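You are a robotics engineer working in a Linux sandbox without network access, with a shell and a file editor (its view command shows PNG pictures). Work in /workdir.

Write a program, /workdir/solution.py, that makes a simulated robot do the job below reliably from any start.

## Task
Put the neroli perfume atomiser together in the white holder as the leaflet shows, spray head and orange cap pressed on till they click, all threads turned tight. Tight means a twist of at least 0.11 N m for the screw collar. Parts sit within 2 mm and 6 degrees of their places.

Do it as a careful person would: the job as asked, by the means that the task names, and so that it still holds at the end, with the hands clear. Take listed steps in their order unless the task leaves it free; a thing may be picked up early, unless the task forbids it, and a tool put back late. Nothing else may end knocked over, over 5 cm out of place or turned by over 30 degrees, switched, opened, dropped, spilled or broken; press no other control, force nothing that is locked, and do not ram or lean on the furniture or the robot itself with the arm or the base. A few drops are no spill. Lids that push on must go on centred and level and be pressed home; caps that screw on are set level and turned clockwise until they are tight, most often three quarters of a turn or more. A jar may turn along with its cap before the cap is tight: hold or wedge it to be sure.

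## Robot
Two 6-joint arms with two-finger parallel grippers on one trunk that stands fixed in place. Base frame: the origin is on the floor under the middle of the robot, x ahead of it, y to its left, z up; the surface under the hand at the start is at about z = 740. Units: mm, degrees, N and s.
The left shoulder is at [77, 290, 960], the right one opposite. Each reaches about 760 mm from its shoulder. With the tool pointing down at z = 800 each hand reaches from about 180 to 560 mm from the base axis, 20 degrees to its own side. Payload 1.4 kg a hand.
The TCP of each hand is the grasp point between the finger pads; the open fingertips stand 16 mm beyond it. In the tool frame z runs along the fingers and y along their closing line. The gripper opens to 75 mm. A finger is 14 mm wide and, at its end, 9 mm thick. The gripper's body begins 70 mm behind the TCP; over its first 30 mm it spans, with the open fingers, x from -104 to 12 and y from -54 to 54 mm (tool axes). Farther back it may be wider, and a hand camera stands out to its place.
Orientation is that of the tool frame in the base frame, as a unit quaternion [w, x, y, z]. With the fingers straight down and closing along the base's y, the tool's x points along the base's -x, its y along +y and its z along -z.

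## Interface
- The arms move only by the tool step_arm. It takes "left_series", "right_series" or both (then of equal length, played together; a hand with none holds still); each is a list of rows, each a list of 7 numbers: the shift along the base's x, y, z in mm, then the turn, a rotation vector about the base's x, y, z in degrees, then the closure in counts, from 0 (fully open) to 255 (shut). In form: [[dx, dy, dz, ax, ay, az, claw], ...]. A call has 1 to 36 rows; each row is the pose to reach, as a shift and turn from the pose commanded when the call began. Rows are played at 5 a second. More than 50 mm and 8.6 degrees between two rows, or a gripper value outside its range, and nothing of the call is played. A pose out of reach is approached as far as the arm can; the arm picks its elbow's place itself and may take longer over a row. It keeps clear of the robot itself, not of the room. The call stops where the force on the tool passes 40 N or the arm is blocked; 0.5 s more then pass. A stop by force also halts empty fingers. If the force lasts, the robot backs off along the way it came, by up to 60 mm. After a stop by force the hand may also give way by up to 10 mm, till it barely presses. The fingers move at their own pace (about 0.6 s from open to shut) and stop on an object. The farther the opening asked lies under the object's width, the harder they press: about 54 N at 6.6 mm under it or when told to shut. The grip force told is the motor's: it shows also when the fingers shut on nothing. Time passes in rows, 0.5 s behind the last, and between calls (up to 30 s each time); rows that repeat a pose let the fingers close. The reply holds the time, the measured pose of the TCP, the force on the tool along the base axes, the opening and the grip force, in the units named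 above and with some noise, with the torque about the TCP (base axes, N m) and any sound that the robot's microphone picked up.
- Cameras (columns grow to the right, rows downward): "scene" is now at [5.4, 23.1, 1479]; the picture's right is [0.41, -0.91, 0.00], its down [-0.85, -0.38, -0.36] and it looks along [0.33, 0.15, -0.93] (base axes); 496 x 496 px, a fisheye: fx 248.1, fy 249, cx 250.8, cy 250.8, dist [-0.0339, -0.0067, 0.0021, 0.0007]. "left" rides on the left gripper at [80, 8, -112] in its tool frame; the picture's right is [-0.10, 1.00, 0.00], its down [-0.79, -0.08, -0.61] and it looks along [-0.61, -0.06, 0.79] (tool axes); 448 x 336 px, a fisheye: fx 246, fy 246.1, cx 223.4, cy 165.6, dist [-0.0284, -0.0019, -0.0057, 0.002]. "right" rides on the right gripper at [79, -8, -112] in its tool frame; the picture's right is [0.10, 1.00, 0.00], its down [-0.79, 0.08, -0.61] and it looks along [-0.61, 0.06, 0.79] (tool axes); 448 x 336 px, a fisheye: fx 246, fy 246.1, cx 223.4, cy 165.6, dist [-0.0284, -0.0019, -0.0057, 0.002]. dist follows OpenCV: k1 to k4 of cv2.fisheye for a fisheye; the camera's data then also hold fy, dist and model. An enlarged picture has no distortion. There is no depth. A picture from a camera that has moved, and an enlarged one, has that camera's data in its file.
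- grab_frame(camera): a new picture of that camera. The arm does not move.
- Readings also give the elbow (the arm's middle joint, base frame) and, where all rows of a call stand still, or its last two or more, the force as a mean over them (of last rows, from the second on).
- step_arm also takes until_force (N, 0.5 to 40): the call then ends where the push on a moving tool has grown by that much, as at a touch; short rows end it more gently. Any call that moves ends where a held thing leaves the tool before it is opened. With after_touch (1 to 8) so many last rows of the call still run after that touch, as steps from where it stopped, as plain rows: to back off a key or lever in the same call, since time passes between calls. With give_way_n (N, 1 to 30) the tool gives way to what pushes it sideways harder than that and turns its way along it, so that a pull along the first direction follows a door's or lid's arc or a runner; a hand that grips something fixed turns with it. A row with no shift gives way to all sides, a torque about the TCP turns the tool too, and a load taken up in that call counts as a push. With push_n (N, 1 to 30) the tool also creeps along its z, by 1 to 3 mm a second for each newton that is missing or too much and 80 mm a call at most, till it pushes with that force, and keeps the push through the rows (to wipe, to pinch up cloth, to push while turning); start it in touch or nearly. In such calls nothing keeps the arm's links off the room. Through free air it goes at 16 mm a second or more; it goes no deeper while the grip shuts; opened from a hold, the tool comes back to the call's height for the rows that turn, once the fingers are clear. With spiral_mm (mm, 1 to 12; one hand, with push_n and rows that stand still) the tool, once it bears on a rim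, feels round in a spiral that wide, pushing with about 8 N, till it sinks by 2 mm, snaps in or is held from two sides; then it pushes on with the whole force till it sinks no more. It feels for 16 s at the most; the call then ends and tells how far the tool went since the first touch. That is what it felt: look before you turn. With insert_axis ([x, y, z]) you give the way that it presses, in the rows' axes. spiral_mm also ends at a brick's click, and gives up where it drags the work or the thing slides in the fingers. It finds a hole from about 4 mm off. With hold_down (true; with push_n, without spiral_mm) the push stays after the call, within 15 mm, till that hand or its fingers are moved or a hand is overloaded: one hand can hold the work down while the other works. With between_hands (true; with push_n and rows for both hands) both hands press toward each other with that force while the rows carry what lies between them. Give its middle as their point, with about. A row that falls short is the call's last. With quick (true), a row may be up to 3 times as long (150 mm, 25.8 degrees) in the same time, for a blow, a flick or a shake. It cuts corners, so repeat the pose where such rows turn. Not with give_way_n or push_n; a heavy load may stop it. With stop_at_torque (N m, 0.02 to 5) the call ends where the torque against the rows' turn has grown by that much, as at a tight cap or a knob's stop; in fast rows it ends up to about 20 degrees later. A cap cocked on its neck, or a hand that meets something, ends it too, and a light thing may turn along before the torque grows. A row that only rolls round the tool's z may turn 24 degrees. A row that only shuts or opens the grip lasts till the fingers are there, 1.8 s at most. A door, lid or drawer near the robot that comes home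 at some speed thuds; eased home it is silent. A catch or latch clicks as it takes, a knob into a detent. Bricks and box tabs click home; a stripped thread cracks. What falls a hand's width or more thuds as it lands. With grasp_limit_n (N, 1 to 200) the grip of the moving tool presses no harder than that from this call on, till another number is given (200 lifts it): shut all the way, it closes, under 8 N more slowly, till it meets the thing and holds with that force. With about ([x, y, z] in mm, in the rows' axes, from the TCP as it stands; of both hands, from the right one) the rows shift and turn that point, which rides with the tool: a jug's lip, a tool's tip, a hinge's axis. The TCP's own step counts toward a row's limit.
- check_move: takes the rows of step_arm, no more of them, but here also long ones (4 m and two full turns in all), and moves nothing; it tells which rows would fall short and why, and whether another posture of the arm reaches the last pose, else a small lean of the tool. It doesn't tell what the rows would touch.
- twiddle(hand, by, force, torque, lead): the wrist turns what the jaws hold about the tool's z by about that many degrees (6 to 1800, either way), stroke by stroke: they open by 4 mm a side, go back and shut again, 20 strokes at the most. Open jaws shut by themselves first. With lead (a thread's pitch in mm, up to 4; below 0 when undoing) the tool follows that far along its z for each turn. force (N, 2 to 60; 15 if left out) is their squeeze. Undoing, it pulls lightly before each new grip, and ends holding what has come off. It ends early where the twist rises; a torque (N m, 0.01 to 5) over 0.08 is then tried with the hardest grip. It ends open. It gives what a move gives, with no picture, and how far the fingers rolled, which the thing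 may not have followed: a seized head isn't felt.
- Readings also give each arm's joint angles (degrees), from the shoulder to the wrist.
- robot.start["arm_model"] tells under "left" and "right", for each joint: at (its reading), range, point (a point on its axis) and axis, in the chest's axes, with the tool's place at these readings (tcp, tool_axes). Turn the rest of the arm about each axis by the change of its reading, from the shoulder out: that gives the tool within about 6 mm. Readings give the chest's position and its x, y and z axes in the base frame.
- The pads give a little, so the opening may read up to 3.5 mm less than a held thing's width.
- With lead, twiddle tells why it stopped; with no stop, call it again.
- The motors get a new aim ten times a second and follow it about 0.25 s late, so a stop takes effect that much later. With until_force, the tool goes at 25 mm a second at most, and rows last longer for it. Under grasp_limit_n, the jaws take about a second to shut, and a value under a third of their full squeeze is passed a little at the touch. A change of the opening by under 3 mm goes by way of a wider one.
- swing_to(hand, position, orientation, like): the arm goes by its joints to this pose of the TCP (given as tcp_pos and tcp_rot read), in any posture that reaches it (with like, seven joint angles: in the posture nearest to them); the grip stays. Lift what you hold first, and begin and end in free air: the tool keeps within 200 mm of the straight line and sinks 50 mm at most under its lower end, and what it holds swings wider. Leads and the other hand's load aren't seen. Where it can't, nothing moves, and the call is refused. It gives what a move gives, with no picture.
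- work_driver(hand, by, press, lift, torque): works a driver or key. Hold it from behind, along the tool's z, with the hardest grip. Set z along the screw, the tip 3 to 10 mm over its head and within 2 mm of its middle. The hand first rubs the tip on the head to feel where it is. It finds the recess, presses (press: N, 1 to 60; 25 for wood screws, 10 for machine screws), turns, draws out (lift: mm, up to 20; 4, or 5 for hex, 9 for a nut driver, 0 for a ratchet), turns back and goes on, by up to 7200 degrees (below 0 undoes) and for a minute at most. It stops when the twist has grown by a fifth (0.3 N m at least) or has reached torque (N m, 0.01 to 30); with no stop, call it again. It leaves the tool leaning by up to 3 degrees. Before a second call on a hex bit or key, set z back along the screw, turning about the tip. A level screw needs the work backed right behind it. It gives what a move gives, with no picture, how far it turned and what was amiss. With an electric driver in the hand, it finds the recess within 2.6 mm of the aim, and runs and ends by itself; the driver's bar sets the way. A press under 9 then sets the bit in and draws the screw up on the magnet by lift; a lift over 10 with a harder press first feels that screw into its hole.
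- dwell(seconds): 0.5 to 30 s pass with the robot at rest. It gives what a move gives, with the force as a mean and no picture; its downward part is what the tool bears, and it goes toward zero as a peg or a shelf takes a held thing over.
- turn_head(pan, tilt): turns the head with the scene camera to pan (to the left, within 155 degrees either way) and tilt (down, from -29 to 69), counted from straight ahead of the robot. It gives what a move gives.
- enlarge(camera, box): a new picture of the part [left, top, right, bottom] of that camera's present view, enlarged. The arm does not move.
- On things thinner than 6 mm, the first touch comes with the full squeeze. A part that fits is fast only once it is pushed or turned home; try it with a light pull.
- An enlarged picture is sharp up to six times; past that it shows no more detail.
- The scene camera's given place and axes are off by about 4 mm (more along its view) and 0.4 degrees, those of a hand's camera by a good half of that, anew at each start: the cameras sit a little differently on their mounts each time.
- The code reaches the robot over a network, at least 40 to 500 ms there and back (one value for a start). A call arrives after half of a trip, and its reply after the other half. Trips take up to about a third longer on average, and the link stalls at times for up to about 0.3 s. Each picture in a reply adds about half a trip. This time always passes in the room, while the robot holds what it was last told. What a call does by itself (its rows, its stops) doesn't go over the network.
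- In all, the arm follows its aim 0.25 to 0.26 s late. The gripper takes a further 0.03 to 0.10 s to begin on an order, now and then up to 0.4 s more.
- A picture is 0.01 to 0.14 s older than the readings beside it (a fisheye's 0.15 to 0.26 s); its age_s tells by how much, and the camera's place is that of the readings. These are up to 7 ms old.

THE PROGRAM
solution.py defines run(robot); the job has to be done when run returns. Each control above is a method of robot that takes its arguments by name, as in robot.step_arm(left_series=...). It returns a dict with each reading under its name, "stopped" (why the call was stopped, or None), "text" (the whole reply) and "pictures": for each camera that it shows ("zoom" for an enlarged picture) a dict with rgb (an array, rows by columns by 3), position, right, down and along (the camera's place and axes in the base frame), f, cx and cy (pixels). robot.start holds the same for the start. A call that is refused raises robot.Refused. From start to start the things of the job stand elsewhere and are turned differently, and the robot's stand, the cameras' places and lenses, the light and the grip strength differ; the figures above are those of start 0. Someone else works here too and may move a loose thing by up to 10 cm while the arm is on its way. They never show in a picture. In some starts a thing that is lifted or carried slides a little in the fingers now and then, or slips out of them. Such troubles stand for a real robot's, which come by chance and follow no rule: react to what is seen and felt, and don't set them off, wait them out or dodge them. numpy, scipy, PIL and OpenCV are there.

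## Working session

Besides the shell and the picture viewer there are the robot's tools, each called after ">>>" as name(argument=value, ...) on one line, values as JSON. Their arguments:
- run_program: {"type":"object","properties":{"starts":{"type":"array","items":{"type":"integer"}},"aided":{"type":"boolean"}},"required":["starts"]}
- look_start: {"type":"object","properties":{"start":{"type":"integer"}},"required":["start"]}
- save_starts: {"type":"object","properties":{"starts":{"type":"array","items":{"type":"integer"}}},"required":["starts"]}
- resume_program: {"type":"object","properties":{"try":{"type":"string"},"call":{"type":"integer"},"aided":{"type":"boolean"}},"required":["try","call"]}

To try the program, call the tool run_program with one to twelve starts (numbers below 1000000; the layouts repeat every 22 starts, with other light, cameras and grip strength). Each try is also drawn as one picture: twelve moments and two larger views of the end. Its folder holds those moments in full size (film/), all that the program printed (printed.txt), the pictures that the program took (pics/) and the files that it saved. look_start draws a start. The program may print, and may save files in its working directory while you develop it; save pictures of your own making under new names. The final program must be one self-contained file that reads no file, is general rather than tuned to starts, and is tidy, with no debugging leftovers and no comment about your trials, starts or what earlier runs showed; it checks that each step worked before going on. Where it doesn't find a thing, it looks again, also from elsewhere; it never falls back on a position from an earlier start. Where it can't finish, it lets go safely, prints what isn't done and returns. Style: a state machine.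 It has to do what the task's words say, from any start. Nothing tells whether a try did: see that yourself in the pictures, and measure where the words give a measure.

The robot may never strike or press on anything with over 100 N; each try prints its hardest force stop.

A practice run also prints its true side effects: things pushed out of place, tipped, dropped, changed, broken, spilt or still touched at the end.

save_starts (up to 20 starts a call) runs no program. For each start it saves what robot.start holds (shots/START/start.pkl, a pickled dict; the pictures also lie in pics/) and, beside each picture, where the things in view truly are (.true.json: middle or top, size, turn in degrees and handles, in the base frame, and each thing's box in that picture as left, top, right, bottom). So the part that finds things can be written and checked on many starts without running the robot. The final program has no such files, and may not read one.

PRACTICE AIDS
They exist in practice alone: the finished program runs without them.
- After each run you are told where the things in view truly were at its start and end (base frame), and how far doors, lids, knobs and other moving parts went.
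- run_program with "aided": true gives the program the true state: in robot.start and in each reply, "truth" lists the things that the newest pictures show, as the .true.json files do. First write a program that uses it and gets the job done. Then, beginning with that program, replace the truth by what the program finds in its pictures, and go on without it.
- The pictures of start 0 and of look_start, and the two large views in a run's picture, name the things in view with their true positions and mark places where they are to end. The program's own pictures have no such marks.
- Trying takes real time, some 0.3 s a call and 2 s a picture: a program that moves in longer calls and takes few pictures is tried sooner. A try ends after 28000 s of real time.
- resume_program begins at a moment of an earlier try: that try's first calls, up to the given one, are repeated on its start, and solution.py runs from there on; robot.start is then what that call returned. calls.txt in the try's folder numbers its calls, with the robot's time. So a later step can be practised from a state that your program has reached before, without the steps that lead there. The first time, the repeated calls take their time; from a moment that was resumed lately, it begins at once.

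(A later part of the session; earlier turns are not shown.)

```bash
cd /workdir && cat src/h_job.py
```

```text
# ---------------------------------------------------------------- the job

FIXED = variances(0.01, 0.01, 0.01, 0.01, 0.01, 0.01)
TIGHT, PITCH = 0.2, 3.0


def parked(side, work_bearing=0.0):
    """A pose out of the head's view of the work; within the robot's own width, unless the work lies on this side."""
    yaw = SIDES[side] * (34 + np.clip(SIDES[side] * work_bearing, 0, 40))
    return pose(arm_base(side) + turn(Z * yaw) @ (195, 0, 60), hand_axes(yaw))


class Job:
    """The state machine. Each state is a method that returns the name of the next."""

    def __init__(self, robot):
        self.robot = robot
        self.hands = [Hand(robot, side) for side in SIDES]
        self.lookout = Lookout(robot)
        self.todo = list(PARTS)
        self.places, self.others, self.spots = {}, None, None
        self.hand = self.choice = None
        # The parts that have been let go, with where that was, and the spots where a part was wrongly seen.
        self.fallen, self.misses = {}, []
        self.fastened = False
        self.attempts = collections.Counter()

    @property
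    def part(self):
        return self.todo[0]

    @property
    def fitted(self):
        return [part for part in PARTS if part not in self.todo]

    @property
    def axis(self):
        """Where the present part is to go on."""
        return self.places[PUMP if self.part in (COLLAR, HEAD) else HOLDER][:2, 3]

    def on_work(self, place):
        return stands(place) and np.linalg.norm(place[:2, 3] - self.axis) < 8

    def attempt(self, what, limit):
        """Count a try at something for the present part; how many there were before."""
        self.attempts[self.part, what] += 1
        if self.attempts[self.part, what] > limit:
            raise Hopeless(f"{limit} tries to {what} the {self.part.name} failed")
        return self.attempts[self.part, what] - 1

    def clearance(self, *without):
        return Clearance(self.others, {thing: place for thing, place in self.places.items() if thing not in without})

    def planner(self):
        return Planner(self.hands, self.part, self.places, self.others, self.spots)

    # ---- moves

    def travel(self, goal, within=3.0):
        """Go to the goal, over all that stands in the way."""
        hand = self.hand
        points = hand_points(round(hand.width))
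        if hand.held:
            points = np.r_[points, carry(hand.grip, hand.held.corners())]
        clearance, start = self.clearance(hand.held), hand.tool
        distance, angle = gap_between(start, goal)
        far = distance > 200 and not hand.held
        level, pace, margin = 0.0, 20.0 if hand.held else 40.0, min(8 + distance / 10 + angle / 5, 27)
        for tool in way_between(hand.side, start, goal, np.linspace(0, 1, 25)):
            placed = carry(tool, points)
            lowest = placed[:, 2].min()
            lack = max(min(margin - clearance.gaps(placed)[2 + (margin > 20)], CARRY_Z + 25 - lowest), far * (CARRY_Z - lowest))
            if lack > 0:
                level = max(level, tool[2, 3] + lack)
        if level > min(start[2, 3], goal[2, 3]):
            for tool in (start, goal):
                hand.reach(raised(tool, max(0, level - tool[2, 3])), within=3.5, pace=pace, tries=2)
        hand.reach(goal, within, pace)

    def park(self):
        if self.hand is not None:
            self.travel(parked(self.hand.side, heading(self.places[HOLDER][:3, 3])), within=25)
        self.hand = None

    def take_up(self, hand):
        """Work with this hand. Its first look is at its own fingers and the holder, which ties its readings to the table."""
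        if hand is not self.hand:
            self.park()
        self.hand = hand
        if hand.width < 70:
            hand.open(75)
        if not hand.anchored:
            self.travel(self.planner().view_of_work(hand), within=10)
            hand.calibrate()
            self.see_holder()
            hand.anchored = True

    def let_go(self):
        """Open the fingers and lift them clear of the part between them."""
        hand = self.hand
        top = hand.held.levels(hand.tool @ hand.grip)[1] if hand.held else self.part.levels(self.places[self.part])[1]
        hand.open(min(hand.width + 2 * SPARE, 75))
        hand.lift(top + 12 - hand.tool[2, 3] - tips_level(hand.tool[:3, :3]))

    def aligned(self, height, shift=(0, 0)):
        """The tool's pose that holds the part upright on the axis of the work, this high over the holder."""
        hand, holder = self.hand, self.places[HOLDER]
        axes = hand_axes(self.choice.yaw, self.choice.lean)
        axes = turn_between(axes @ hand.grip[:3, 2], Z) @ axes
        if self.part.period:
            axes = turn(Z * wrap(heading(holder[:3, 0]) - heading(axes @ hand.grip[:3, 0]), 180)) @ axes
        return pose(np.r_[self.axis + shift, holder[2, 3] + height] - axes @ hand.grip[:3, 3], axes)

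    def stroke(self, yaws):
        """Turn the gripped collar clockwise through these yaws, the last way to its seat in steps; whether it is tight."""
        hand, place = self.hand, self.places[COLLAR]
        tools = [about(place[:3, 3], turn(Z * (yaw - yaws[0]))) @ hand.tool for yaw in yaws]
        loose = (place[2, 3] - self.places[HOLDER][2, 3] - COLLAR.seat - 0.7) / PITCH * 360
        swift = max(1, sum(yaws[0] - yaw < loose for yaw in yaws))
        hand.follow(tools[:swift], push=3)
        for tool in tools[swift:]:
            before = hand.torque[2]
            hand.follow([tool] * 3, push=2)
            if hand.torque[2] > TIGHT and before > 0.75 * TIGHT:
                return True
        return False

    # ---- looks

    def see_holder(self):
        if self.hand.look_at(HOLDER, self.places, FIXED) is None:
            raise Trouble("the holder isn't seen")

    def see_held(self, picture=None):
        if not self.hand.look_at_held(self.places, picture):
            raise Trouble(f"the {self.part.name} isn't seen in the fingers")

    def see_work(self):
        """Measure the held part and the work below it; how far the part is off the work's axis, and how high."""
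        hand, part = self.hand, self.part
        self.see_holder()
        points = carry(hand.grip, part.corners())
        if part in (COLLAR, HEAD):
            points = np.r_[points, carry(inverse(hand.tool) @ self.places[PUMP], PUMP.corners() * (1, 1, 0) + 5 * Z)]
        picture = hand.picture(carry(inverse(hand.mount), points), 6)
        self.see_held(picture)
        if part in (COLLAR, HEAD):
            pump = hand.look_at(PUMP, self.places, variances(0.6, 0.6, 0.2, 0.2, 0.2, 0.1), picture)
            if pump is not None:
                self.places[PUMP] = upright((*pump[:2, 3], self.places[PUMP][2, 3]))
        place = (hand.tool @ hand.grip)[:3, 3]
        return np.linalg.norm(place[:2] - self.axis), place[2] - self.places[HOLDER][2, 3]

    def see_fitted(self):
        """How high over the holder the part sits on the work, or None if it isn't seen there."""
        part = self.part
        self.see_holder()
        for doubt in (variances(0.5, 0.5, 3, 0.7, 0.7, 0.7), variances(1.5, 1.5, 6, 4, 4, 3)):
            place = self.hand.look_at(part, self.places, doubt, least=0.4)
            if place is not None and part.seat - 4 < place[2, 3] - self.places[HOLDER][2, 3] < part.caught + 7:
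                self.places[part][2, 3] = place[2, 3]
                return place[2, 3] - self.places[HOLDER][2, 3]
        return None

    def find(self, part, camera, middles):
        """Look closely at these spots for the part; whether it was found."""
        known = {thing: place for thing, place in self.places.items() if thing is not part}
        best = ({}, 0.33)
        for middle in middles:
            picture = camera.close_up(middle)
            if picture is not None:
                found, worth = locate_part(picture, part, middle, known, part in self.fallen)
                worth *= nearness(middle[:2], self.fallen.get(part, self.places[HOLDER][:3, 3]))
                worth *= 0.7 ** sum(thing is part and np.linalg.norm(spot - middle[:2]) < 30 for thing, spot in self.misses)
                best = max(best, (found, worth), key=lambda option: option[1])
                if worth > 0.6:
                    break
        self.places.update(best[0])
        return part in best[0]

    def find_among(self, part, camera, overview):
        around = self.fallen.get(part, self.places[HOLDER][:3, 3])
        return self.find(part, camera, overview.candidates(part, around, part in self.fallen))

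    def find_again(self, part):
        """Whether the part is still at its place, as far as the head can see that place."""
        if part not in self.places:
            return False
        place = self.places[part]
        outline = carry(place, part.corners() * (1, 1, 0) + Z * part.span[1] / 2)
        if self.clearance(part, STAND).hidden_share(self.lookout.lens.pose[:3, 3], outline) > 0.25:
            return True
        if not self.find(part, self.lookout, [outline.mean(axis=0)]):
            del self.places[part]
        return part in self.places

    # ---- states

    def start(self):
        for hand in self.hands:
            hand.reach(parked(hand.side), within=25)
        holder = self.lookout.find_holder()
        if holder is None:
            self.attempt("find the holder for", 2)
            return "start"
        self.places[HOLDER] = holder
        for hand in self.hands:
            hand.reach(parked(hand.side, heading(holder[:3, 3])), within=25)
        return "survey"

    def survey(self):
        """With the arms out of the way, find all parts that are still to be fitted."""
        self.attempt("find", 12)
        self.park()
        self.lookout.face(self.places[HOLDER][:3, 3])
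        missing = [part for part in self.todo if not self.find_again(part)]
        if missing:
            overview = self.lookout.overview()
            for part in missing:
                self.find_among(part, self.lookout, overview)
            self.others, self.spots = overview.heights(self.places, self.hands), overview.bare_spots()
        return "plan" if self.part in self.places else "search"

    def search(self):
        """Look for the part from other places with a hand's camera, and where the parked arm hid the table."""
        part, holder = self.part, self.places[HOLDER][:3, 3]
        count = self.attempt("search for", 9)
        self.fallen.setdefault(part, holder)
        target = (holder, self.fallen[part], holder + turn(Z * 120 * (count // 3)) @ (130, 0, 0))[count % 3]
        self.take_up(min(self.hands, key=lambda hand: np.linalg.norm(target - arm_base(hand.side))))
        self.travel(self.planner().search_pose(self.hand, target, (50, -50)[count % 2]), within=15)
        for camera in (self.hand, self.lookout):
            if self.find_among(part, camera, camera.overview()):
                self.others = self.others_without(part)
                return "plan"
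        return "search"

    def others_without(self, part):
        """The map of heights, less what this part was taken for while it was unknown."""
        near_part = np.linalg.norm(GRID - carry(self.places[part], part.middle)[:2], axis=2) < np.ptp(part.span) / 2 + 25
        return np.where(near_part & (self.others < TABLE_Z + 100), np.float32(TABLE_Z), self.others)

    def plan(self):
        self.attempt("reach", 12)
        self.choice = self.planner().best(self.places[self.part])
        log('plan', self.choice and (self.choice.cost, self.choice.hand.side, *self.choice[2:]), 'tilt', tilt_of(self.places[self.part]))
        if self.choice is None or self.choice.cost > 210:
            raise Hopeless(f"no hand can take the {self.part.name} where it is")
        self.take_up(self.choice.hand)
        return "approach"

    def approach(self):
        """Come over the part, and measure it from high up and from close by."""
        hand, part, grip = self.hand, self.part, self.choice.grip
        self.travel(view_pose(hand.side, tool_for(part, self.places[part], grip)), within=10)
        for unsure in (8, 2):
            expected = self.places[part]
            rise, lean = (0.3, 0.1) if not lies(expected) and not self.on_work(expected) else (unsure / 3, unsure / 2)
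            place = hand.look_at(part, self.places, doubt_of(expected, unsure, unsure, rise, lean, lean, unsure),
                                 fallen=part in self.fallen)
            if place is None:
                self.misses.append((part, carry(self.places.pop(part), part.middle)[:2]))
                raise Trouble(f"the {part.name} isn't where it was seen")
            if stands(place) and stands(expected) and not self.on_work(expected):
                place = upright((*place[:2, 3], expected[2, 3]), facing(place))
                if part is PUMP:
                    self.places[STAND][:2, 3] = place[:2, 3]
            self.places[part] = place
            if angle_between(place[:3, 2], expected[:3, 2]) > 45:
                return "plan"
            tool = tool_for(part, place, grip)
            self.travel(raised(tool, part.levels(place)[1] + 10 - tool[2, 3] - tips_level(tool[:3, :3])), within=2.5)
        return "grasp"

    def grasp(self):
        hand, part, place = self.hand, self.part, self.places[self.part]
        goal = tool_for(part, place, self.choice.grip)
        narrowest, widest = grip_widths(part, place, goal)
        hand.open(min(widest + 2 * SPARE, 75))
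        hand.lower(goal)
        log('at grasp', twist_of(inverse(goal) @ hand.tool))
        if hand.tool[2, 3] > goal[2, 3] + max(4, 0.5 * part.pad_depth):
            raise Trouble(f"the fingers met something beside the {part.name}")
        hand.shut(part.squeeze)
        if not narrowest - 3.5 < hand.width < widest + 1.6:
            raise Trouble(f"the fingers didn't close on the {part.name}")
        hand.held, hand.grip, hand.held_width, hand.clicked = part, inverse(hand.tool) @ place, hand.width, False
        hand.grip[1, 3] -= carry(hand.grip, part.middle)[1]
        self.see_held()
        if self.on_work(place):
            return "judge"
        hand.lift(14 - part.span[0] * stands(place))
        return "carry" if self.choice.spot is None else "set_down"

    def set_down(self):
        """Put the part on the chosen spot of the table."""
        hand, part, choice = self.hand, self.part, self.choice
        self.travel(raised(set_down_pose(part, hand.grip, choice.yaw, choice.lean, choice.spot), 25))
        hand.look_at_held(self.places)
        hand.lower(raised(set_down_pose(part, hand.grip, choice.yaw, choice.lean, choice.spot), -6), step=4)
        self.places[part] = hand.tool @ hand.grip
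        self.fallen[part] = carry(self.places[part], part.middle)
        log('set down', part.levels(self.places[part]), tilt_of(self.places[part]))
        self.let_go()
        return "survey"

    def carry(self):
        self.travel(self.aligned(self.part.clear + 12))
        self.see_work()
        return "insert"

    def insert(self):
        """Lower the part onto the work; each new try aims a little differently."""
        hand, part = self.hand, self.part
        before = self.attempt("insert", 12)
        shift = turn(Z * (self.choice.yaw + 144 * before))[:2, 0] * 0.15 * before
        above = self.aligned(part.entry + 4, shift)
        if hand.tool[2, 3] > above[2, 3] + 10:
            hand.reach(self.aligned(part.clear + 5), within=2, pace=10, tries=3)
            hand.lower(above)
        hand.reach(above, within=1.2, pace=10, tries=3)
        self.see_work()
        log('hover', twist_of(inverse(self.places[HOLDER]) @ hand.tool @ hand.grip))
        hand.reach(self.aligned(part.entry + 2.5, shift), within=0.9, pace=10)
        hand.lower(self.aligned(part.seat - 5, shift), step=3.5, urge=1.5)
        hand.stay(push=1)
        return "judge"

    def judge(self):
        """See whether the held part has entered its fit."""
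        part = self.part
        off, height = self.see_work()
        log('inserted', off, twist_of(inverse(self.places[HOLDER]) @ self.hand.tool @ self.hand.grip), 'pump', twist_of(inverse(self.places[HOLDER]) @ self.places.get(PUMP, np.eye(4)))[:2])
        if not self.hand.clicked and (height > part.caught or off > (4 if part in (FLASK, PUMP) else 2.2)):
            return "back_off"
        self.places[part], self.fastened = raised(self.places[HOLDER], height), part in (FLASK, PUMP)
        return {COLLAR: "screw", HEAD: "press", CAP: "press"}.get(part, "release")

    def back_off(self):
        """Lift the part straight off the work, for another try."""
        hand, part = self.hand, self.part
        place = (hand.tool @ hand.grip)[:3, 3]
        height = part.clear if np.linalg.norm(place[:2] - self.axis) > 5 else part.entry
        hand.stay(push=0)
        hand.lift(max(self.places[HOLDER][2, 3] + height + 5 - place[2], 4))
        return "insert"

    def screw(self):
        """Turn the collar, stroke by stroke, till it is down on its seat and the twist has risen."""
        hand, place, now_lean = self.hand, self.places[COLLAR], self.choice.lean
        hand.held = None
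        clearance = self.clearance(*self.fitted, COLLAR)
        lean, yaws = plan_strokes(hand, place, clearance)
        if len(yaws) < 3:
            raise Hopeless("there is no room to turn the collar")
        log('strokes', lean, yaws[0], yaws[-1])
        now = stroke_yaws(hand, place, now_lean, self.choice.yaw, clearance) or [self.choice.yaw]
        for _ in range(6 + 300 // len(yaws)):
            tight = self.stroke(now)
            hand.open(40)
            height = self.see_fitted()
            log('stroke', tight, height, self.robot.truth.get('screw collar', {}).get('yaw'), self.robot.truth.get('screw collar', {}).get('centre'))
            if tight and height is not None and height < COLLAR.seat + 1.2:
                self.fastened = True
                return "release"
            yaw = heading(hand.tool[:3, 1]) - 90
            back = wrap(yaws[0] - yaw - 60) + 60
            shares = np.linspace(0, 1, int(np.hypot(back, lean - now_lean) / 7) + 3)[1:]
            hand.follow([tool_on(COLLAR, place, yaw + back * share, now_lean + (lean - now_lean) * share) for share in shares])
            now_lean, now = lean, yaws
            hand.reach(tool_on(COLLAR, place, yaws[0], lean), within=2, tries=2)
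            hand.shut(COLLAR.squeeze)
            if abs(hand.width - COLLAR.grip_width) > 4:
                raise Trouble("the fingers didn't close on the collar")
        raise Trouble("the collar doesn't get tight")

    def press(self):
        """Push harder, step by step, till the part clicks."""
        hand, start = self.hand, self.hand.reading
        for push in (7, 11, 15, 19, 23):
            if hand.clicked or np.linalg.norm((hand.reading - start)[:2, 3]) > 2 + push / 4:
                break
            if hand.play([start] * 5, push=push)["stopped"]:
                break
        hand.stay(push=1)
        log('pressed', push, hand.clicked)
        self.fastened = hand.clicked
        return "release" if self.fastened else "back_off"

    def release(self):
        self.let_go()
        return "verify"

    def verify(self):
        """With the fingers clear, see that the part sits on its seat."""
        part = self.part
        height = self.see_fitted()
        log('placed', part.name, height)
        if height is None:
            self.fallen[part] = self.places.pop(part)[:3, 3]
            return "survey"
        if height > part.seat + 2.6 or not (self.fastened or part in (FLASK, PUMP)):
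            return "plan"
        self.todo.pop(0)
        self.fastened = False
        for hand in self.hands:
            hand.shunned.clear()
        return "survey" if self.todo else "finish"

    def regain(self):
        """Get clear after a trouble, and go on from what can be seen and felt."""
        hand, part = self.hand, self.part
        self.attempt("recover", 14)
        if hand is None:
            return "survey" if HOLDER in self.places else "start"
        hand.shunned.append(hand.tool)
        if hand.holding and not hand.clicked:
            hand.stay(push=0)
            hand.lift(30)
            if self.attempt("carry", 6) == 0 or part is PUMP:
                return "carry" if self.choice.spot is None else "set_down"
            return "put_aside"
        self.fastened |= hand.holding
        over_work = np.linalg.norm(hand.tool[:2, 3] - self.axis) < 35 and hand.anchored
        if hand.held or hand.width < 70:
            self.fallen[part] = hand.tool[:3, 3]
        if hand.held:
            self.places.pop(part, None)
        hand.open(min(hand.width + 2 * SPARE, 75) if hand.width > 10 else 40)
        hand.lift(max(CARRY_Z + 20 - hand.tool[2, 3], 20))
        if over_work and part in self.fallen:
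            self.places[part] = raised(self.places[HOLDER], part.seat + 2)
            return "verify"
        return "survey"

    def put_aside(self):
        """Choose a bare spot of the table for the held part."""
        hand, planner = self.hand, self.planner()
        lean = self.choice.grip.lean
        options = list(planner.set_downs(hand, hand.grip, hand.width, lean))
        if not options:
            raise Hopeless(f"there is no room to put the {self.part.name} down")
        _, yaw, spot = min(options, key=lambda option: option[0])
        self.choice = self.choice._replace(yaw=yaw, lean=lean, spot=spot)
        return "set_down"

    def finish(self):
        self.park()
        return None
```

```bash
cd /workdir && cat src/a_geom.py src/b_vision.py src/c_arm.py
```

```text
import collections
import functools
import itertools

import cv2
import numpy as np
from scipy.ndimage import maximum_filter, uniform_filter1d
from scipy.spatial import ConvexHull
from scipy.spatial.transform import Rotation

# ---------------------------------------------------------------- geometry

X, Y, Z = np.eye(3)
TABLE_Z = 740.0


def unit(v):
    v = np.asarray(v, float)
    return v / np.linalg.norm(v, axis=-1, keepdims=True)


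def turn(vector):
    """Rotation matrix of a rotation vector in degrees."""
    return Rotation.from_rotvec(np.radians(vector)).as_matrix()


def turn_vector(matrix):
    return np.degrees(Rotation.from_matrix(matrix[:3, :3]).as_rotvec())


def turn_between(a, b):
    """The shortest rotation that takes direction a to direction b."""
    a, b = unit(a), unit(b)
    axis = np.cross(a, b)
    size = np.linalg.norm(axis)
    return np.eye(3) if size < 1e-9 else turn(axis / size * np.degrees(np.arctan2(size, a @ b)))


def angle_between(a, b):
    return np.degrees(np.arccos(np.clip(unit(a) @ unit(b), -1, 1)))


def wrap(angle, period=360.0):
    return (angle + period / 2) % period - period / 2


def pose(place=(0, 0, 0), rotation=None):
    result = np.eye(4)
    result[:3, 3] = place
    if rotation is not None:
        result[:3, :3] = rotation[:3, :3]
    return result


def upright(place, yaw=0.0):
    return pose(place, turn(Z * yaw))


def heading(vector):
    return np.degrees(np.arctan2(vector[1], vector[0]))


def inverse(frame):
    return pose(-frame[:3, :3].T @ frame[:3, 3], frame[:3, :3].T)


def carry(frame, points):
    return np.asarray(points, float) @ frame[:3, :3].T + frame[:3, 3]


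def twist(six):
    """The pose made of a shift (mm) and a rotation vector (degrees)."""
    return pose(six[:3], turn(six[3:]))


def twist_of(frame):
    return np.r_[frame[:3, 3], turn_vector(frame)]


def about(point, rotation):
    point = np.asarray(point, float)
    return pose(point - rotation @ point, rotation)


def adjoint(frame):
    """Takes a small shift and turn, given in the axes that this frame is given in, to the frame's own axes."""
    back = frame[:3, :3].T
    return np.block([[back, back @ np.radians(np.cross(np.eye(3), frame[:3, 3])).T], [np.zeros((3, 3)), back]])


def raised(frame, height):
    return pose(Z * height) @ frame


def tilt_of(frame):
    return angle_between(frame[:3, 2], Z)


def stands(frame):
    return tilt_of(frame) < 20


def lies(frame):
    return 20 <= tilt_of(frame) <= 160


def facing(frame):
    """The heading of a lying thing's axis, or else of its long side."""
    return heading(frame[:3, 2 if lies(frame) else 0])


# ---------------------------------------------------------------- pictures and edge fitting

class Picture:
    """A picture with its camera. Points are given in the camera's frame."""

    def __init__(self, data):
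        self.rgb = np.asarray(data["rgb"]).astype(np.float32)
        self.height, self.width = self.rgb.shape[:2]
        axes = np.array([data["right"], data["down"], data["along"]], float).T
        self.pose = pose(data["position"], Rotation.from_matrix(axes).as_matrix())
        self.focal = np.array([data["f"], data.get("fy", data["f"])], float)
        self.centre = np.array([data["cx"], data["cy"]], float)
        self.dist = np.array(data["dist"], float) if data.get("model") == "fisheye" else None
        self.smooth = cv2.GaussianBlur(self.rgb, (0, 0), 0.8)
        self.level = cv2.GaussianBlur(self.rgb, (0, 0), 3.0) + 14.0
        self.fields = {}

    def field(self, blur):
        """Edge directions as doubled angles, with a length that saturates at clear edges."""
        if blur not in self.fields:
            gx, gy = (cv2.Sobel(self.smooth, -1, *order) / 8 / self.level for order in ((1, 0), (0, 1)))
            xx, yy, diagonal = contrast(gx) ** 2, contrast(gy) ** 2, contrast(gx + gy) ** 2
            doubled = np.dstack([xx - yy, diagonal - xx - yy]) / (xx + yy + 0.02 ** 2)[..., None]
            self.fields[blur] = cv2.GaussianBlur(doubled.astype(np.float32), (0, 0), blur)
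        return self.fields[blur]

    def project(self, points):
        points = np.asarray(points, float)
        if self.dist is None:
            flat = points[..., :2] / np.maximum(points[..., 2:], 1e-3)
        else:
            radius = np.maximum(np.linalg.norm(points[..., :2], axis=-1, keepdims=True), 1e-9)
            angle = np.arctan2(radius, points[..., 2:])
            flat = points[..., :2] / radius * angle * np.polyval(np.r_[self.dist[::-1], 1], angle ** 2)
        return flat * self.focal + self.centre

    def rays(self, pixels):
        """Directions through pixels of an enlarged (undistorted) picture."""
        flat = (np.asarray(pixels, float) - self.centre) / self.focal
        return unit(np.concatenate([flat, np.ones_like(flat[..., :1])], axis=-1))

    def holds(self, pixels, margin=3):
        return ((pixels >= margin) & (pixels <= np.array([self.width, self.height]) - 1 - margin)).all(axis=-1)

    def pixels_of(self, base_points):
        return self.project(carry(inverse(self.pose), base_points))

    def on_level(self, pixels, z):
        """Where the rays through these pixels meet the height z, in the base frame."""
        rays = self.rays(pixels) @ self.pose[:3, :3].T
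        return self.pose[:3, 3] + rays * (z - self.pose[2, 3]) / rays[..., 2:]

    @staticmethod
    def sample(image, pixels):
        pixels = np.asarray(pixels, np.float32)
        return cv2.remap(image, pixels[..., 0], pixels[..., 1], cv2.INTER_LINEAR, borderMode=cv2.BORDER_REPLICATE)


class Shape:
    """A rigid thing as straight edges, rounded blocks, and rings and walls about its z axis; its solids hide edges.

    Borders are straight edges that run anticlockwise round a whiter patch.
    """

    def __init__(self, borders=(), lines=(), rounded=(), rings=(), walls=(), boxes=(), drums=(), hulls=()):
        self.lines = [(np.array(a, float), np.array(b, float)) for a, b in (*borders, *lines)]
        self.border_count = len(borders)
        self.rounded, self.rings, self.walls, self.drums = list(rounded), list(rings), list(walls), list(drums)
        self.hulls = list(hulls)
        for low, high in boxes:
            self.hulls.append(np.c_[np.r_[np.eye(3), -np.eye(3)], np.r_[-np.array(high), low]])

    def edges(self, eye, step):
        """Points, directions and edge numbers of all edges, seen from the eye."""
        lines = list(self.lines)
        for low, high, radius in self.rounded:
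            middle, core = np.add(low, high) / 2, np.subtract(high, low) / 2 - radius
            for out in map(np.array, itertools.product((-1, 0, 1), repeat=3)):
                if np.abs(out).sum() == 2:
                    along = core * (out == 0)
                    normal = unit(np.cross(along, eye - middle - out * core))
                    normal *= np.sign(normal @ out)
                    if (normal * out >= 0).all():
                        point = middle + out * core + radius * normal
                        lines.append((point - along, point + along))
        reach = np.hypot(eye[0], eye[1])
        for low, high, radius in self.walls:
            if reach > radius:
                for side in (-1, 1):
                    angle = np.arctan2(eye[1], eye[0]) + side * np.arccos(radius / reach)
                    foot = radius * np.array([np.cos(angle), np.sin(angle), 0])
                    lines.append((foot + low * Z, foot + high * Z))
        points, directions = [], []
        for a, b in lines:
            count = max(2, int(np.linalg.norm(b - a) / step))
            points.append(a + np.outer((np.arange(count) + 0.5) / count, b - a))
            directions.append(np.tile(unit(b - a), (count, 1)))
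        for height, radius in self.rings:
            angle = np.linspace(0, 2 * np.pi, max(12, int(2 * np.pi * radius / step)), endpoint=False)
            points.append(np.c_[radius * np.cos(angle), radius * np.sin(angle), np.full_like(angle, height)])
            directions.append(np.c_[-np.sin(angle), np.cos(angle), 0 * angle])
        numbers = np.concatenate([np.full(len(p), k) for k, p in enumerate(points)])
        return np.concatenate(points), np.concatenate(directions), numbers

    def hides(self, eye, points, grow):
        """Which of the points lie behind this thing's solids, each grown by so many mm."""
        hidden = np.zeros(len(points), bool)
        way = points - eye + 1e-9
        for planes in self.hulls:
            speed = way @ planes[:, :3].T
            meet = (grow - planes[:, 3] - planes[:, :3] @ eye) / speed
            enter = np.where(speed < 0, meet, 0).max(axis=1)
            leave = np.where(speed > 0, meet, 1).min(axis=1)
            hidden |= np.maximum(enter, 0) < np.minimum(leave, 1)
        for low, high, radius in self.drums:
            a = (way[:, :2] ** 2).sum(axis=1)
            b = way[:, :2] @ eye[:2]
            root = np.sqrt(np.maximum(b * b - a * (eye[:2] @ eye[:2] - (radius + grow) ** 2), 0))
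            ends = (np.array([[low - grow], [high + grow]]) - eye[2]) / way[:, 2]
            enter = np.maximum((-b - root) / a, ends.min(axis=0))
            leave = np.minimum((-b + root) / a, ends.max(axis=0))
            hidden |= np.maximum(enter, 0) < np.minimum(leave, 1)
        return hidden


def rectangle(half_x, half_y, z):
    corners = [(half_x, half_y, z), (-half_x, half_y, z), (-half_x, -half_y, z), (half_x, -half_y, z)]
    return [(corners[k], corners[(k + 1) % 4]) for k in range(4)]


def posts(half_x, half_y, low, high):
    return [((x, y, low), (x, y, high)) for x in (-half_x, half_x) for y in (-half_y, half_y)]


def visible_edges(picture, shape, frame, blockers=(), spacing=3.0):
    """The shape's edge points that the picture shows, with their pixels, normals and edge numbers."""
    eye = inverse(frame)[:3, 3]
    points, directions, numbers = shape.edges(eye, spacing * np.linalg.norm(eye) / picture.focal[0])
    seen = carry(frame, points)
    pixels = picture.project(seen)
    along = picture.project(carry(frame, points + 0.05 * directions)) - pixels
    keep = picture.holds(pixels) & (seen[:, 2] > 10) & ~shape.hides(eye, points, -0.06)
    for other, other_frame, grow in blockers:
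        back = inverse(other_frame)
        keep &= ~other.hides(back[:3, 3], carry(back, seen), grow)
    normals = unit(np.c_[along[:, 1], -along[:, 0]] + 1e-12)
    return points[keep], pixels[keep], normals[keep], numbers[keep]


def contrast(change):
    """Size of a relative change of colour; a change of hue counts more than one of shade."""
    shade = change.mean(axis=-1)
    return np.sqrt(shade ** 2 + 3.0 * ((change - shade[..., None]) ** 2).sum(axis=-1))


def edge_profiles(picture, shape, pixels, normals, numbers, reach):
    """Edge strength across each edge point, in steps of half a pixel, averaged along the edge."""
    offsets = np.arange(-2 * reach - 2, 2 * reach + 3) / 2
    grid = pixels[:, None] + normals[:, None] * offsets[None, :, None]
    colours = picture.sample(picture.smooth, grid)
    change = (colours[:, 2:] - colours[:, :-2]) / picture.sample(picture.level, grid)[:, 1:-1]
    runs = np.flatnonzero((np.diff(numbers) != 0) | (np.linalg.norm(np.diff(pixels, axis=0), axis=1) > 8)) + 1
    change = np.concatenate([uniform_filter1d(part, 3, axis=0, mode="nearest") for part in np.split(change, runs)])
    wrong_way = (numbers < shape.border_count)[:, None] & (change[..., 2] < 0)
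    return offsets[1:-1], np.where(wrong_way, 0, contrast(change))


def match_edges(picture, shape, pixels, normals, numbers, reach):
    """Offset of the likeliest edge from each point, and a weight for it."""
    offsets, strength = edge_profiles(picture, shape, pixels, normals, numbers, reach)
    before, middle, after = strength[:, :-2], strength[:, 1:-1], strength[:, 2:]
    worth = np.where((middle >= before) & (middle > after), middle / (middle + 0.05), 0)
    best = (worth * np.exp(-(offsets[1:-1] / (reach + 1)) ** 2)).argmax(axis=1)
    row = np.arange(len(best))
    a, b, c = before[row, best], middle[row, best], after[row, best]
    fine = np.clip(0.5 * (c - a) / np.maximum(2 * b - a - c, 1e-6), -0.5, 0.5)
    weight = np.where(worth[row, best] > 0, b ** 2 / (b ** 2 + 0.025 ** 2), 0)
    return offsets[1:-1][best] + 0.5 * fine, weight


class Fit:
    """A shape's pose in a camera's frame, the share of its edges found there, and the pose's information."""

    def __init__(self, frame, support=0.0, count=0, information=None):
        self.frame, self.support, self.count, self.information = frame, support, count, information


def fit_shape(pictures, shape, frame, prior, blockers=(), reaches=(8, 5, 3, 2, 2)):
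    """Fit a shape to the edges in pictures from one place; prior(frame) gives residuals in sigmas."""
    nudges = [twist(step) for step in np.eye(6) * 1e-3]
    damping = np.diag([1e-6] * 5 + [1e-6 if shape.lines else 1e6])
    result = Fit(frame)
    for reach in reaches:
        sets = []
        for picture in pictures:
            points, pixels, normals, numbers = visible_edges(picture, shape, frame, blockers)
            if len(points) > 3:
                offsets, weight = match_edges(picture, shape, pixels, normals, numbers, reach)
                sets.append((picture, points, pixels + normals * offsets[:, None], normals, weight))
        if not sets:
            return Fit(frame)
        found = np.concatenate([entry[4] for entry in sets])

        def misses(candidate):
            return np.concatenate([((picture.project(carry(candidate, points)) - targets) * normals).sum(axis=1)
                                   for picture, points, targets, normals, _ in sets])

        for _ in range(4):
            miss, pull = misses(frame), prior(frame)
            slope = np.array([misses(frame @ nudge) - miss for nudge in nudges]).T * 1e3
            slope[:, 5] *= bool(shape.lines)
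            pull_slope = np.array([prior(frame @ nudge) - pull for nudge in nudges]).T * 1e3
            weight = found / (1 + (miss / (0.3 * reach)) ** 2) ** 2 / max(1.0, found.sum() / 30)
            information = slope.T @ (slope * weight[:, None])
            step = np.linalg.solve(information + pull_slope.T @ pull_slope + damping,
                                   -slope.T @ (weight * miss) - pull_slope.T @ pull)
            frame = frame @ twist(step)
        support = float((found * (np.abs(misses(frame)) < 1.0)).mean())
        result = Fit(frame, support, len(found), information)
    return result


def near(frame, spread):
    """A prior that keeps a pose near this one, with a covariance in its own axes (mm and degrees)."""
    back, scale = inverse(frame), np.linalg.inv(np.linalg.cholesky(spread))
    return lambda candidate: scale @ twist_of(back @ candidate)


def variances(*sigmas):
    return np.diag(np.square(sigmas, dtype=float))


def search_shape(picture, shape, frames, window, blockers=(), count=4, blur=1.5):
    """Slide the shape, in each of these poses, across the picture by up to window mm; the best poses first."""
    found = []
    field = picture.field(blur)
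    for frame in frames:
        points, pixels, normals, _ = visible_edges(picture, shape, frame, blockers, spacing=2.0)
        if len(points) < 8:
            continue
        middle = carry(frame, points.mean(axis=0))
        span = int(window * picture.focal[0] / np.linalg.norm(middle)) + 1
        cells = np.round(pixels).astype(int)
        low, high = cells.min(axis=0), cells.max(axis=0) + 1
        template = np.zeros((*(high - low)[::-1], 2), np.float32)
        template[cells[:, 1] - low[1], cells[:, 0] - low[0]] = np.c_[
            normals[:, 0] ** 2 - normals[:, 1] ** 2, 2 * normals[:, 0] * normals[:, 1]]
        padded = cv2.copyMakeBorder(field, span, span, span, span, cv2.BORDER_CONSTANT)
        score = cv2.matchTemplate(padded[low[1]:high[1] + 2 * span, low[0]:high[0] + 2 * span], template, cv2.TM_CCORR)
        score /= len(points)
        peaks = np.argwhere(score == maximum_filter(score, 9))
        for row, column in peaks[np.argsort(-score[peaks[:, 0], peaks[:, 1]])[:count]]:
            ray = picture.rays(picture.project(middle) + (column - span, row - span))
            found.append((score[row, column], pose(ray * np.linalg.norm(middle) - middle) @ frame))
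    found.sort(key=lambda entry: -entry[0])
    return [frame for _, frame in found[:count]]


# ---------------------------------------------------------------- the arm's geometry

SIDES = {"left": 1, "right": -1}
UPPER_ARM, FOREARM, WRIST_LINK, HAND_LENGTH, TCP_OFFSET = 264.0, 252.2, 74.0, 166.3, 44.0
FOREARM_KINK = 13.76
# The plate that the arms stand on, with the margin that they keep from it.
PLATE_FRONT, PLATE_HALF_WIDTH, PLATE_TOP = 182.0, 450.0, 866.0
FINGERS_DOWN = np.diag([-1.0, 1.0, -1.0])


def arm_base(side):
    return np.array([60.0, 300.0 * SIDES[side], 960.0])


def hand_axes(yaw, lean=0.0):
    """Fingers down with the camera on the near side, leaning away from it by lean degrees."""
    return turn(Z * yaw) @ turn(-Y * lean) @ FINGERS_DOWN


def posture(side, tool):
    """The arm's joints for a tool pose: their points and axes, and the room left to the nearest limit."""
    base = arm_base(side)
    x_axis, z_axis = tool[:3, 0], tool[:3, 2]
    wrist = tool[:3, 3] - HAND_LENGTH * z_axis - TCP_OFFSET * x_axis
    out = unit((wrist - base) * (1, 1, 0))
    across = np.cross(Z, out)
    link = unit(z_axis - (z_axis @ across) * across + 1e-9)
    shoulder, hinge = base + 20 * out, wrist - WRIST_LINK * link
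    span = np.linalg.norm(hinge - shoulder)
    bend = np.arccos(np.clip((span ** 2 - UPPER_ARM ** 2 - FOREARM ** 2) / (2 * UPPER_ARM * FOREARM), -1, 1))
    upper = (np.arctan2((hinge - shoulder) @ out, (hinge - shoulder)[2])
             - np.arctan2(FOREARM * np.sin(bend), UPPER_ARM + FOREARM * np.cos(bend)))
    elbow = shoulder + UPPER_ARM * (np.sin(upper) * out + np.cos(upper) * Z)
    swivel = np.cross(across, link)
    pitch = wrap(np.degrees(np.arctan2(link @ out, link[2]) - upper - bend) - FOREARM_KINK)
    sideways = np.degrees(np.arcsin(np.clip(z_axis @ across, -1, 1)))
    roll = np.degrees(np.arctan2(np.cross(swivel, x_axis) @ z_axis, swivel @ x_axis))
    room = min(UPPER_ARM + FOREARM - span, span - 120, 2 * (88 - abs(pitch)), 88 - abs(sideways), 112 - abs(roll))
    return (np.array([base, shoulder, elbow, hinge, wrist, wrist]),
            np.array([Z, across, across, across, swivel, z_axis]), room)


def arm_blocks(side, tool):
    """Convex blocks that hold the arm's links and its hand, as their corners."""
    cube = 60 * np.array(list(itertools.product((-1, 1), repeat=3)))
    points = [arm_base(side) - 80 * Z, *posture(side, tool)[0][1:5], *carry(tool, [(-50, 0, -80), (50, 0, -100), (0, 0, -25)])]
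    return [np.r_[a + cube, b + cube] for a, b in zip(points, points[1:])]


def joint_effects(side, tool):
    """Shift (mm) and turn (degrees) of the tool for one degree of each joint, as columns."""
    points, axes, _ = posture(side, tool)
    return np.r_[np.radians(np.cross(axes, tool[:3, 3] - points)).T, axes.T]


def with_joints_turned(side, tool, angles):
    points, axes, _ = posture(side, tool)
    for point, axis, angle in zip(points[::-1], axes[::-1], angles[::-1]):
        tool = about(point, turn(axis * angle)) @ tool
    return tool


def joint_turns(joints, start, end):
    """The turns of the joints, with these effects, that lead from one pose to another nearby."""
    change = np.r_[end[:3, 3] - start[:3, 3], turn_vector(end[:3, :3] @ start[:3, :3].T)]
    return np.linalg.solve(joints.T @ joints + 0.01 * np.eye(6), joints.T @ change)
```

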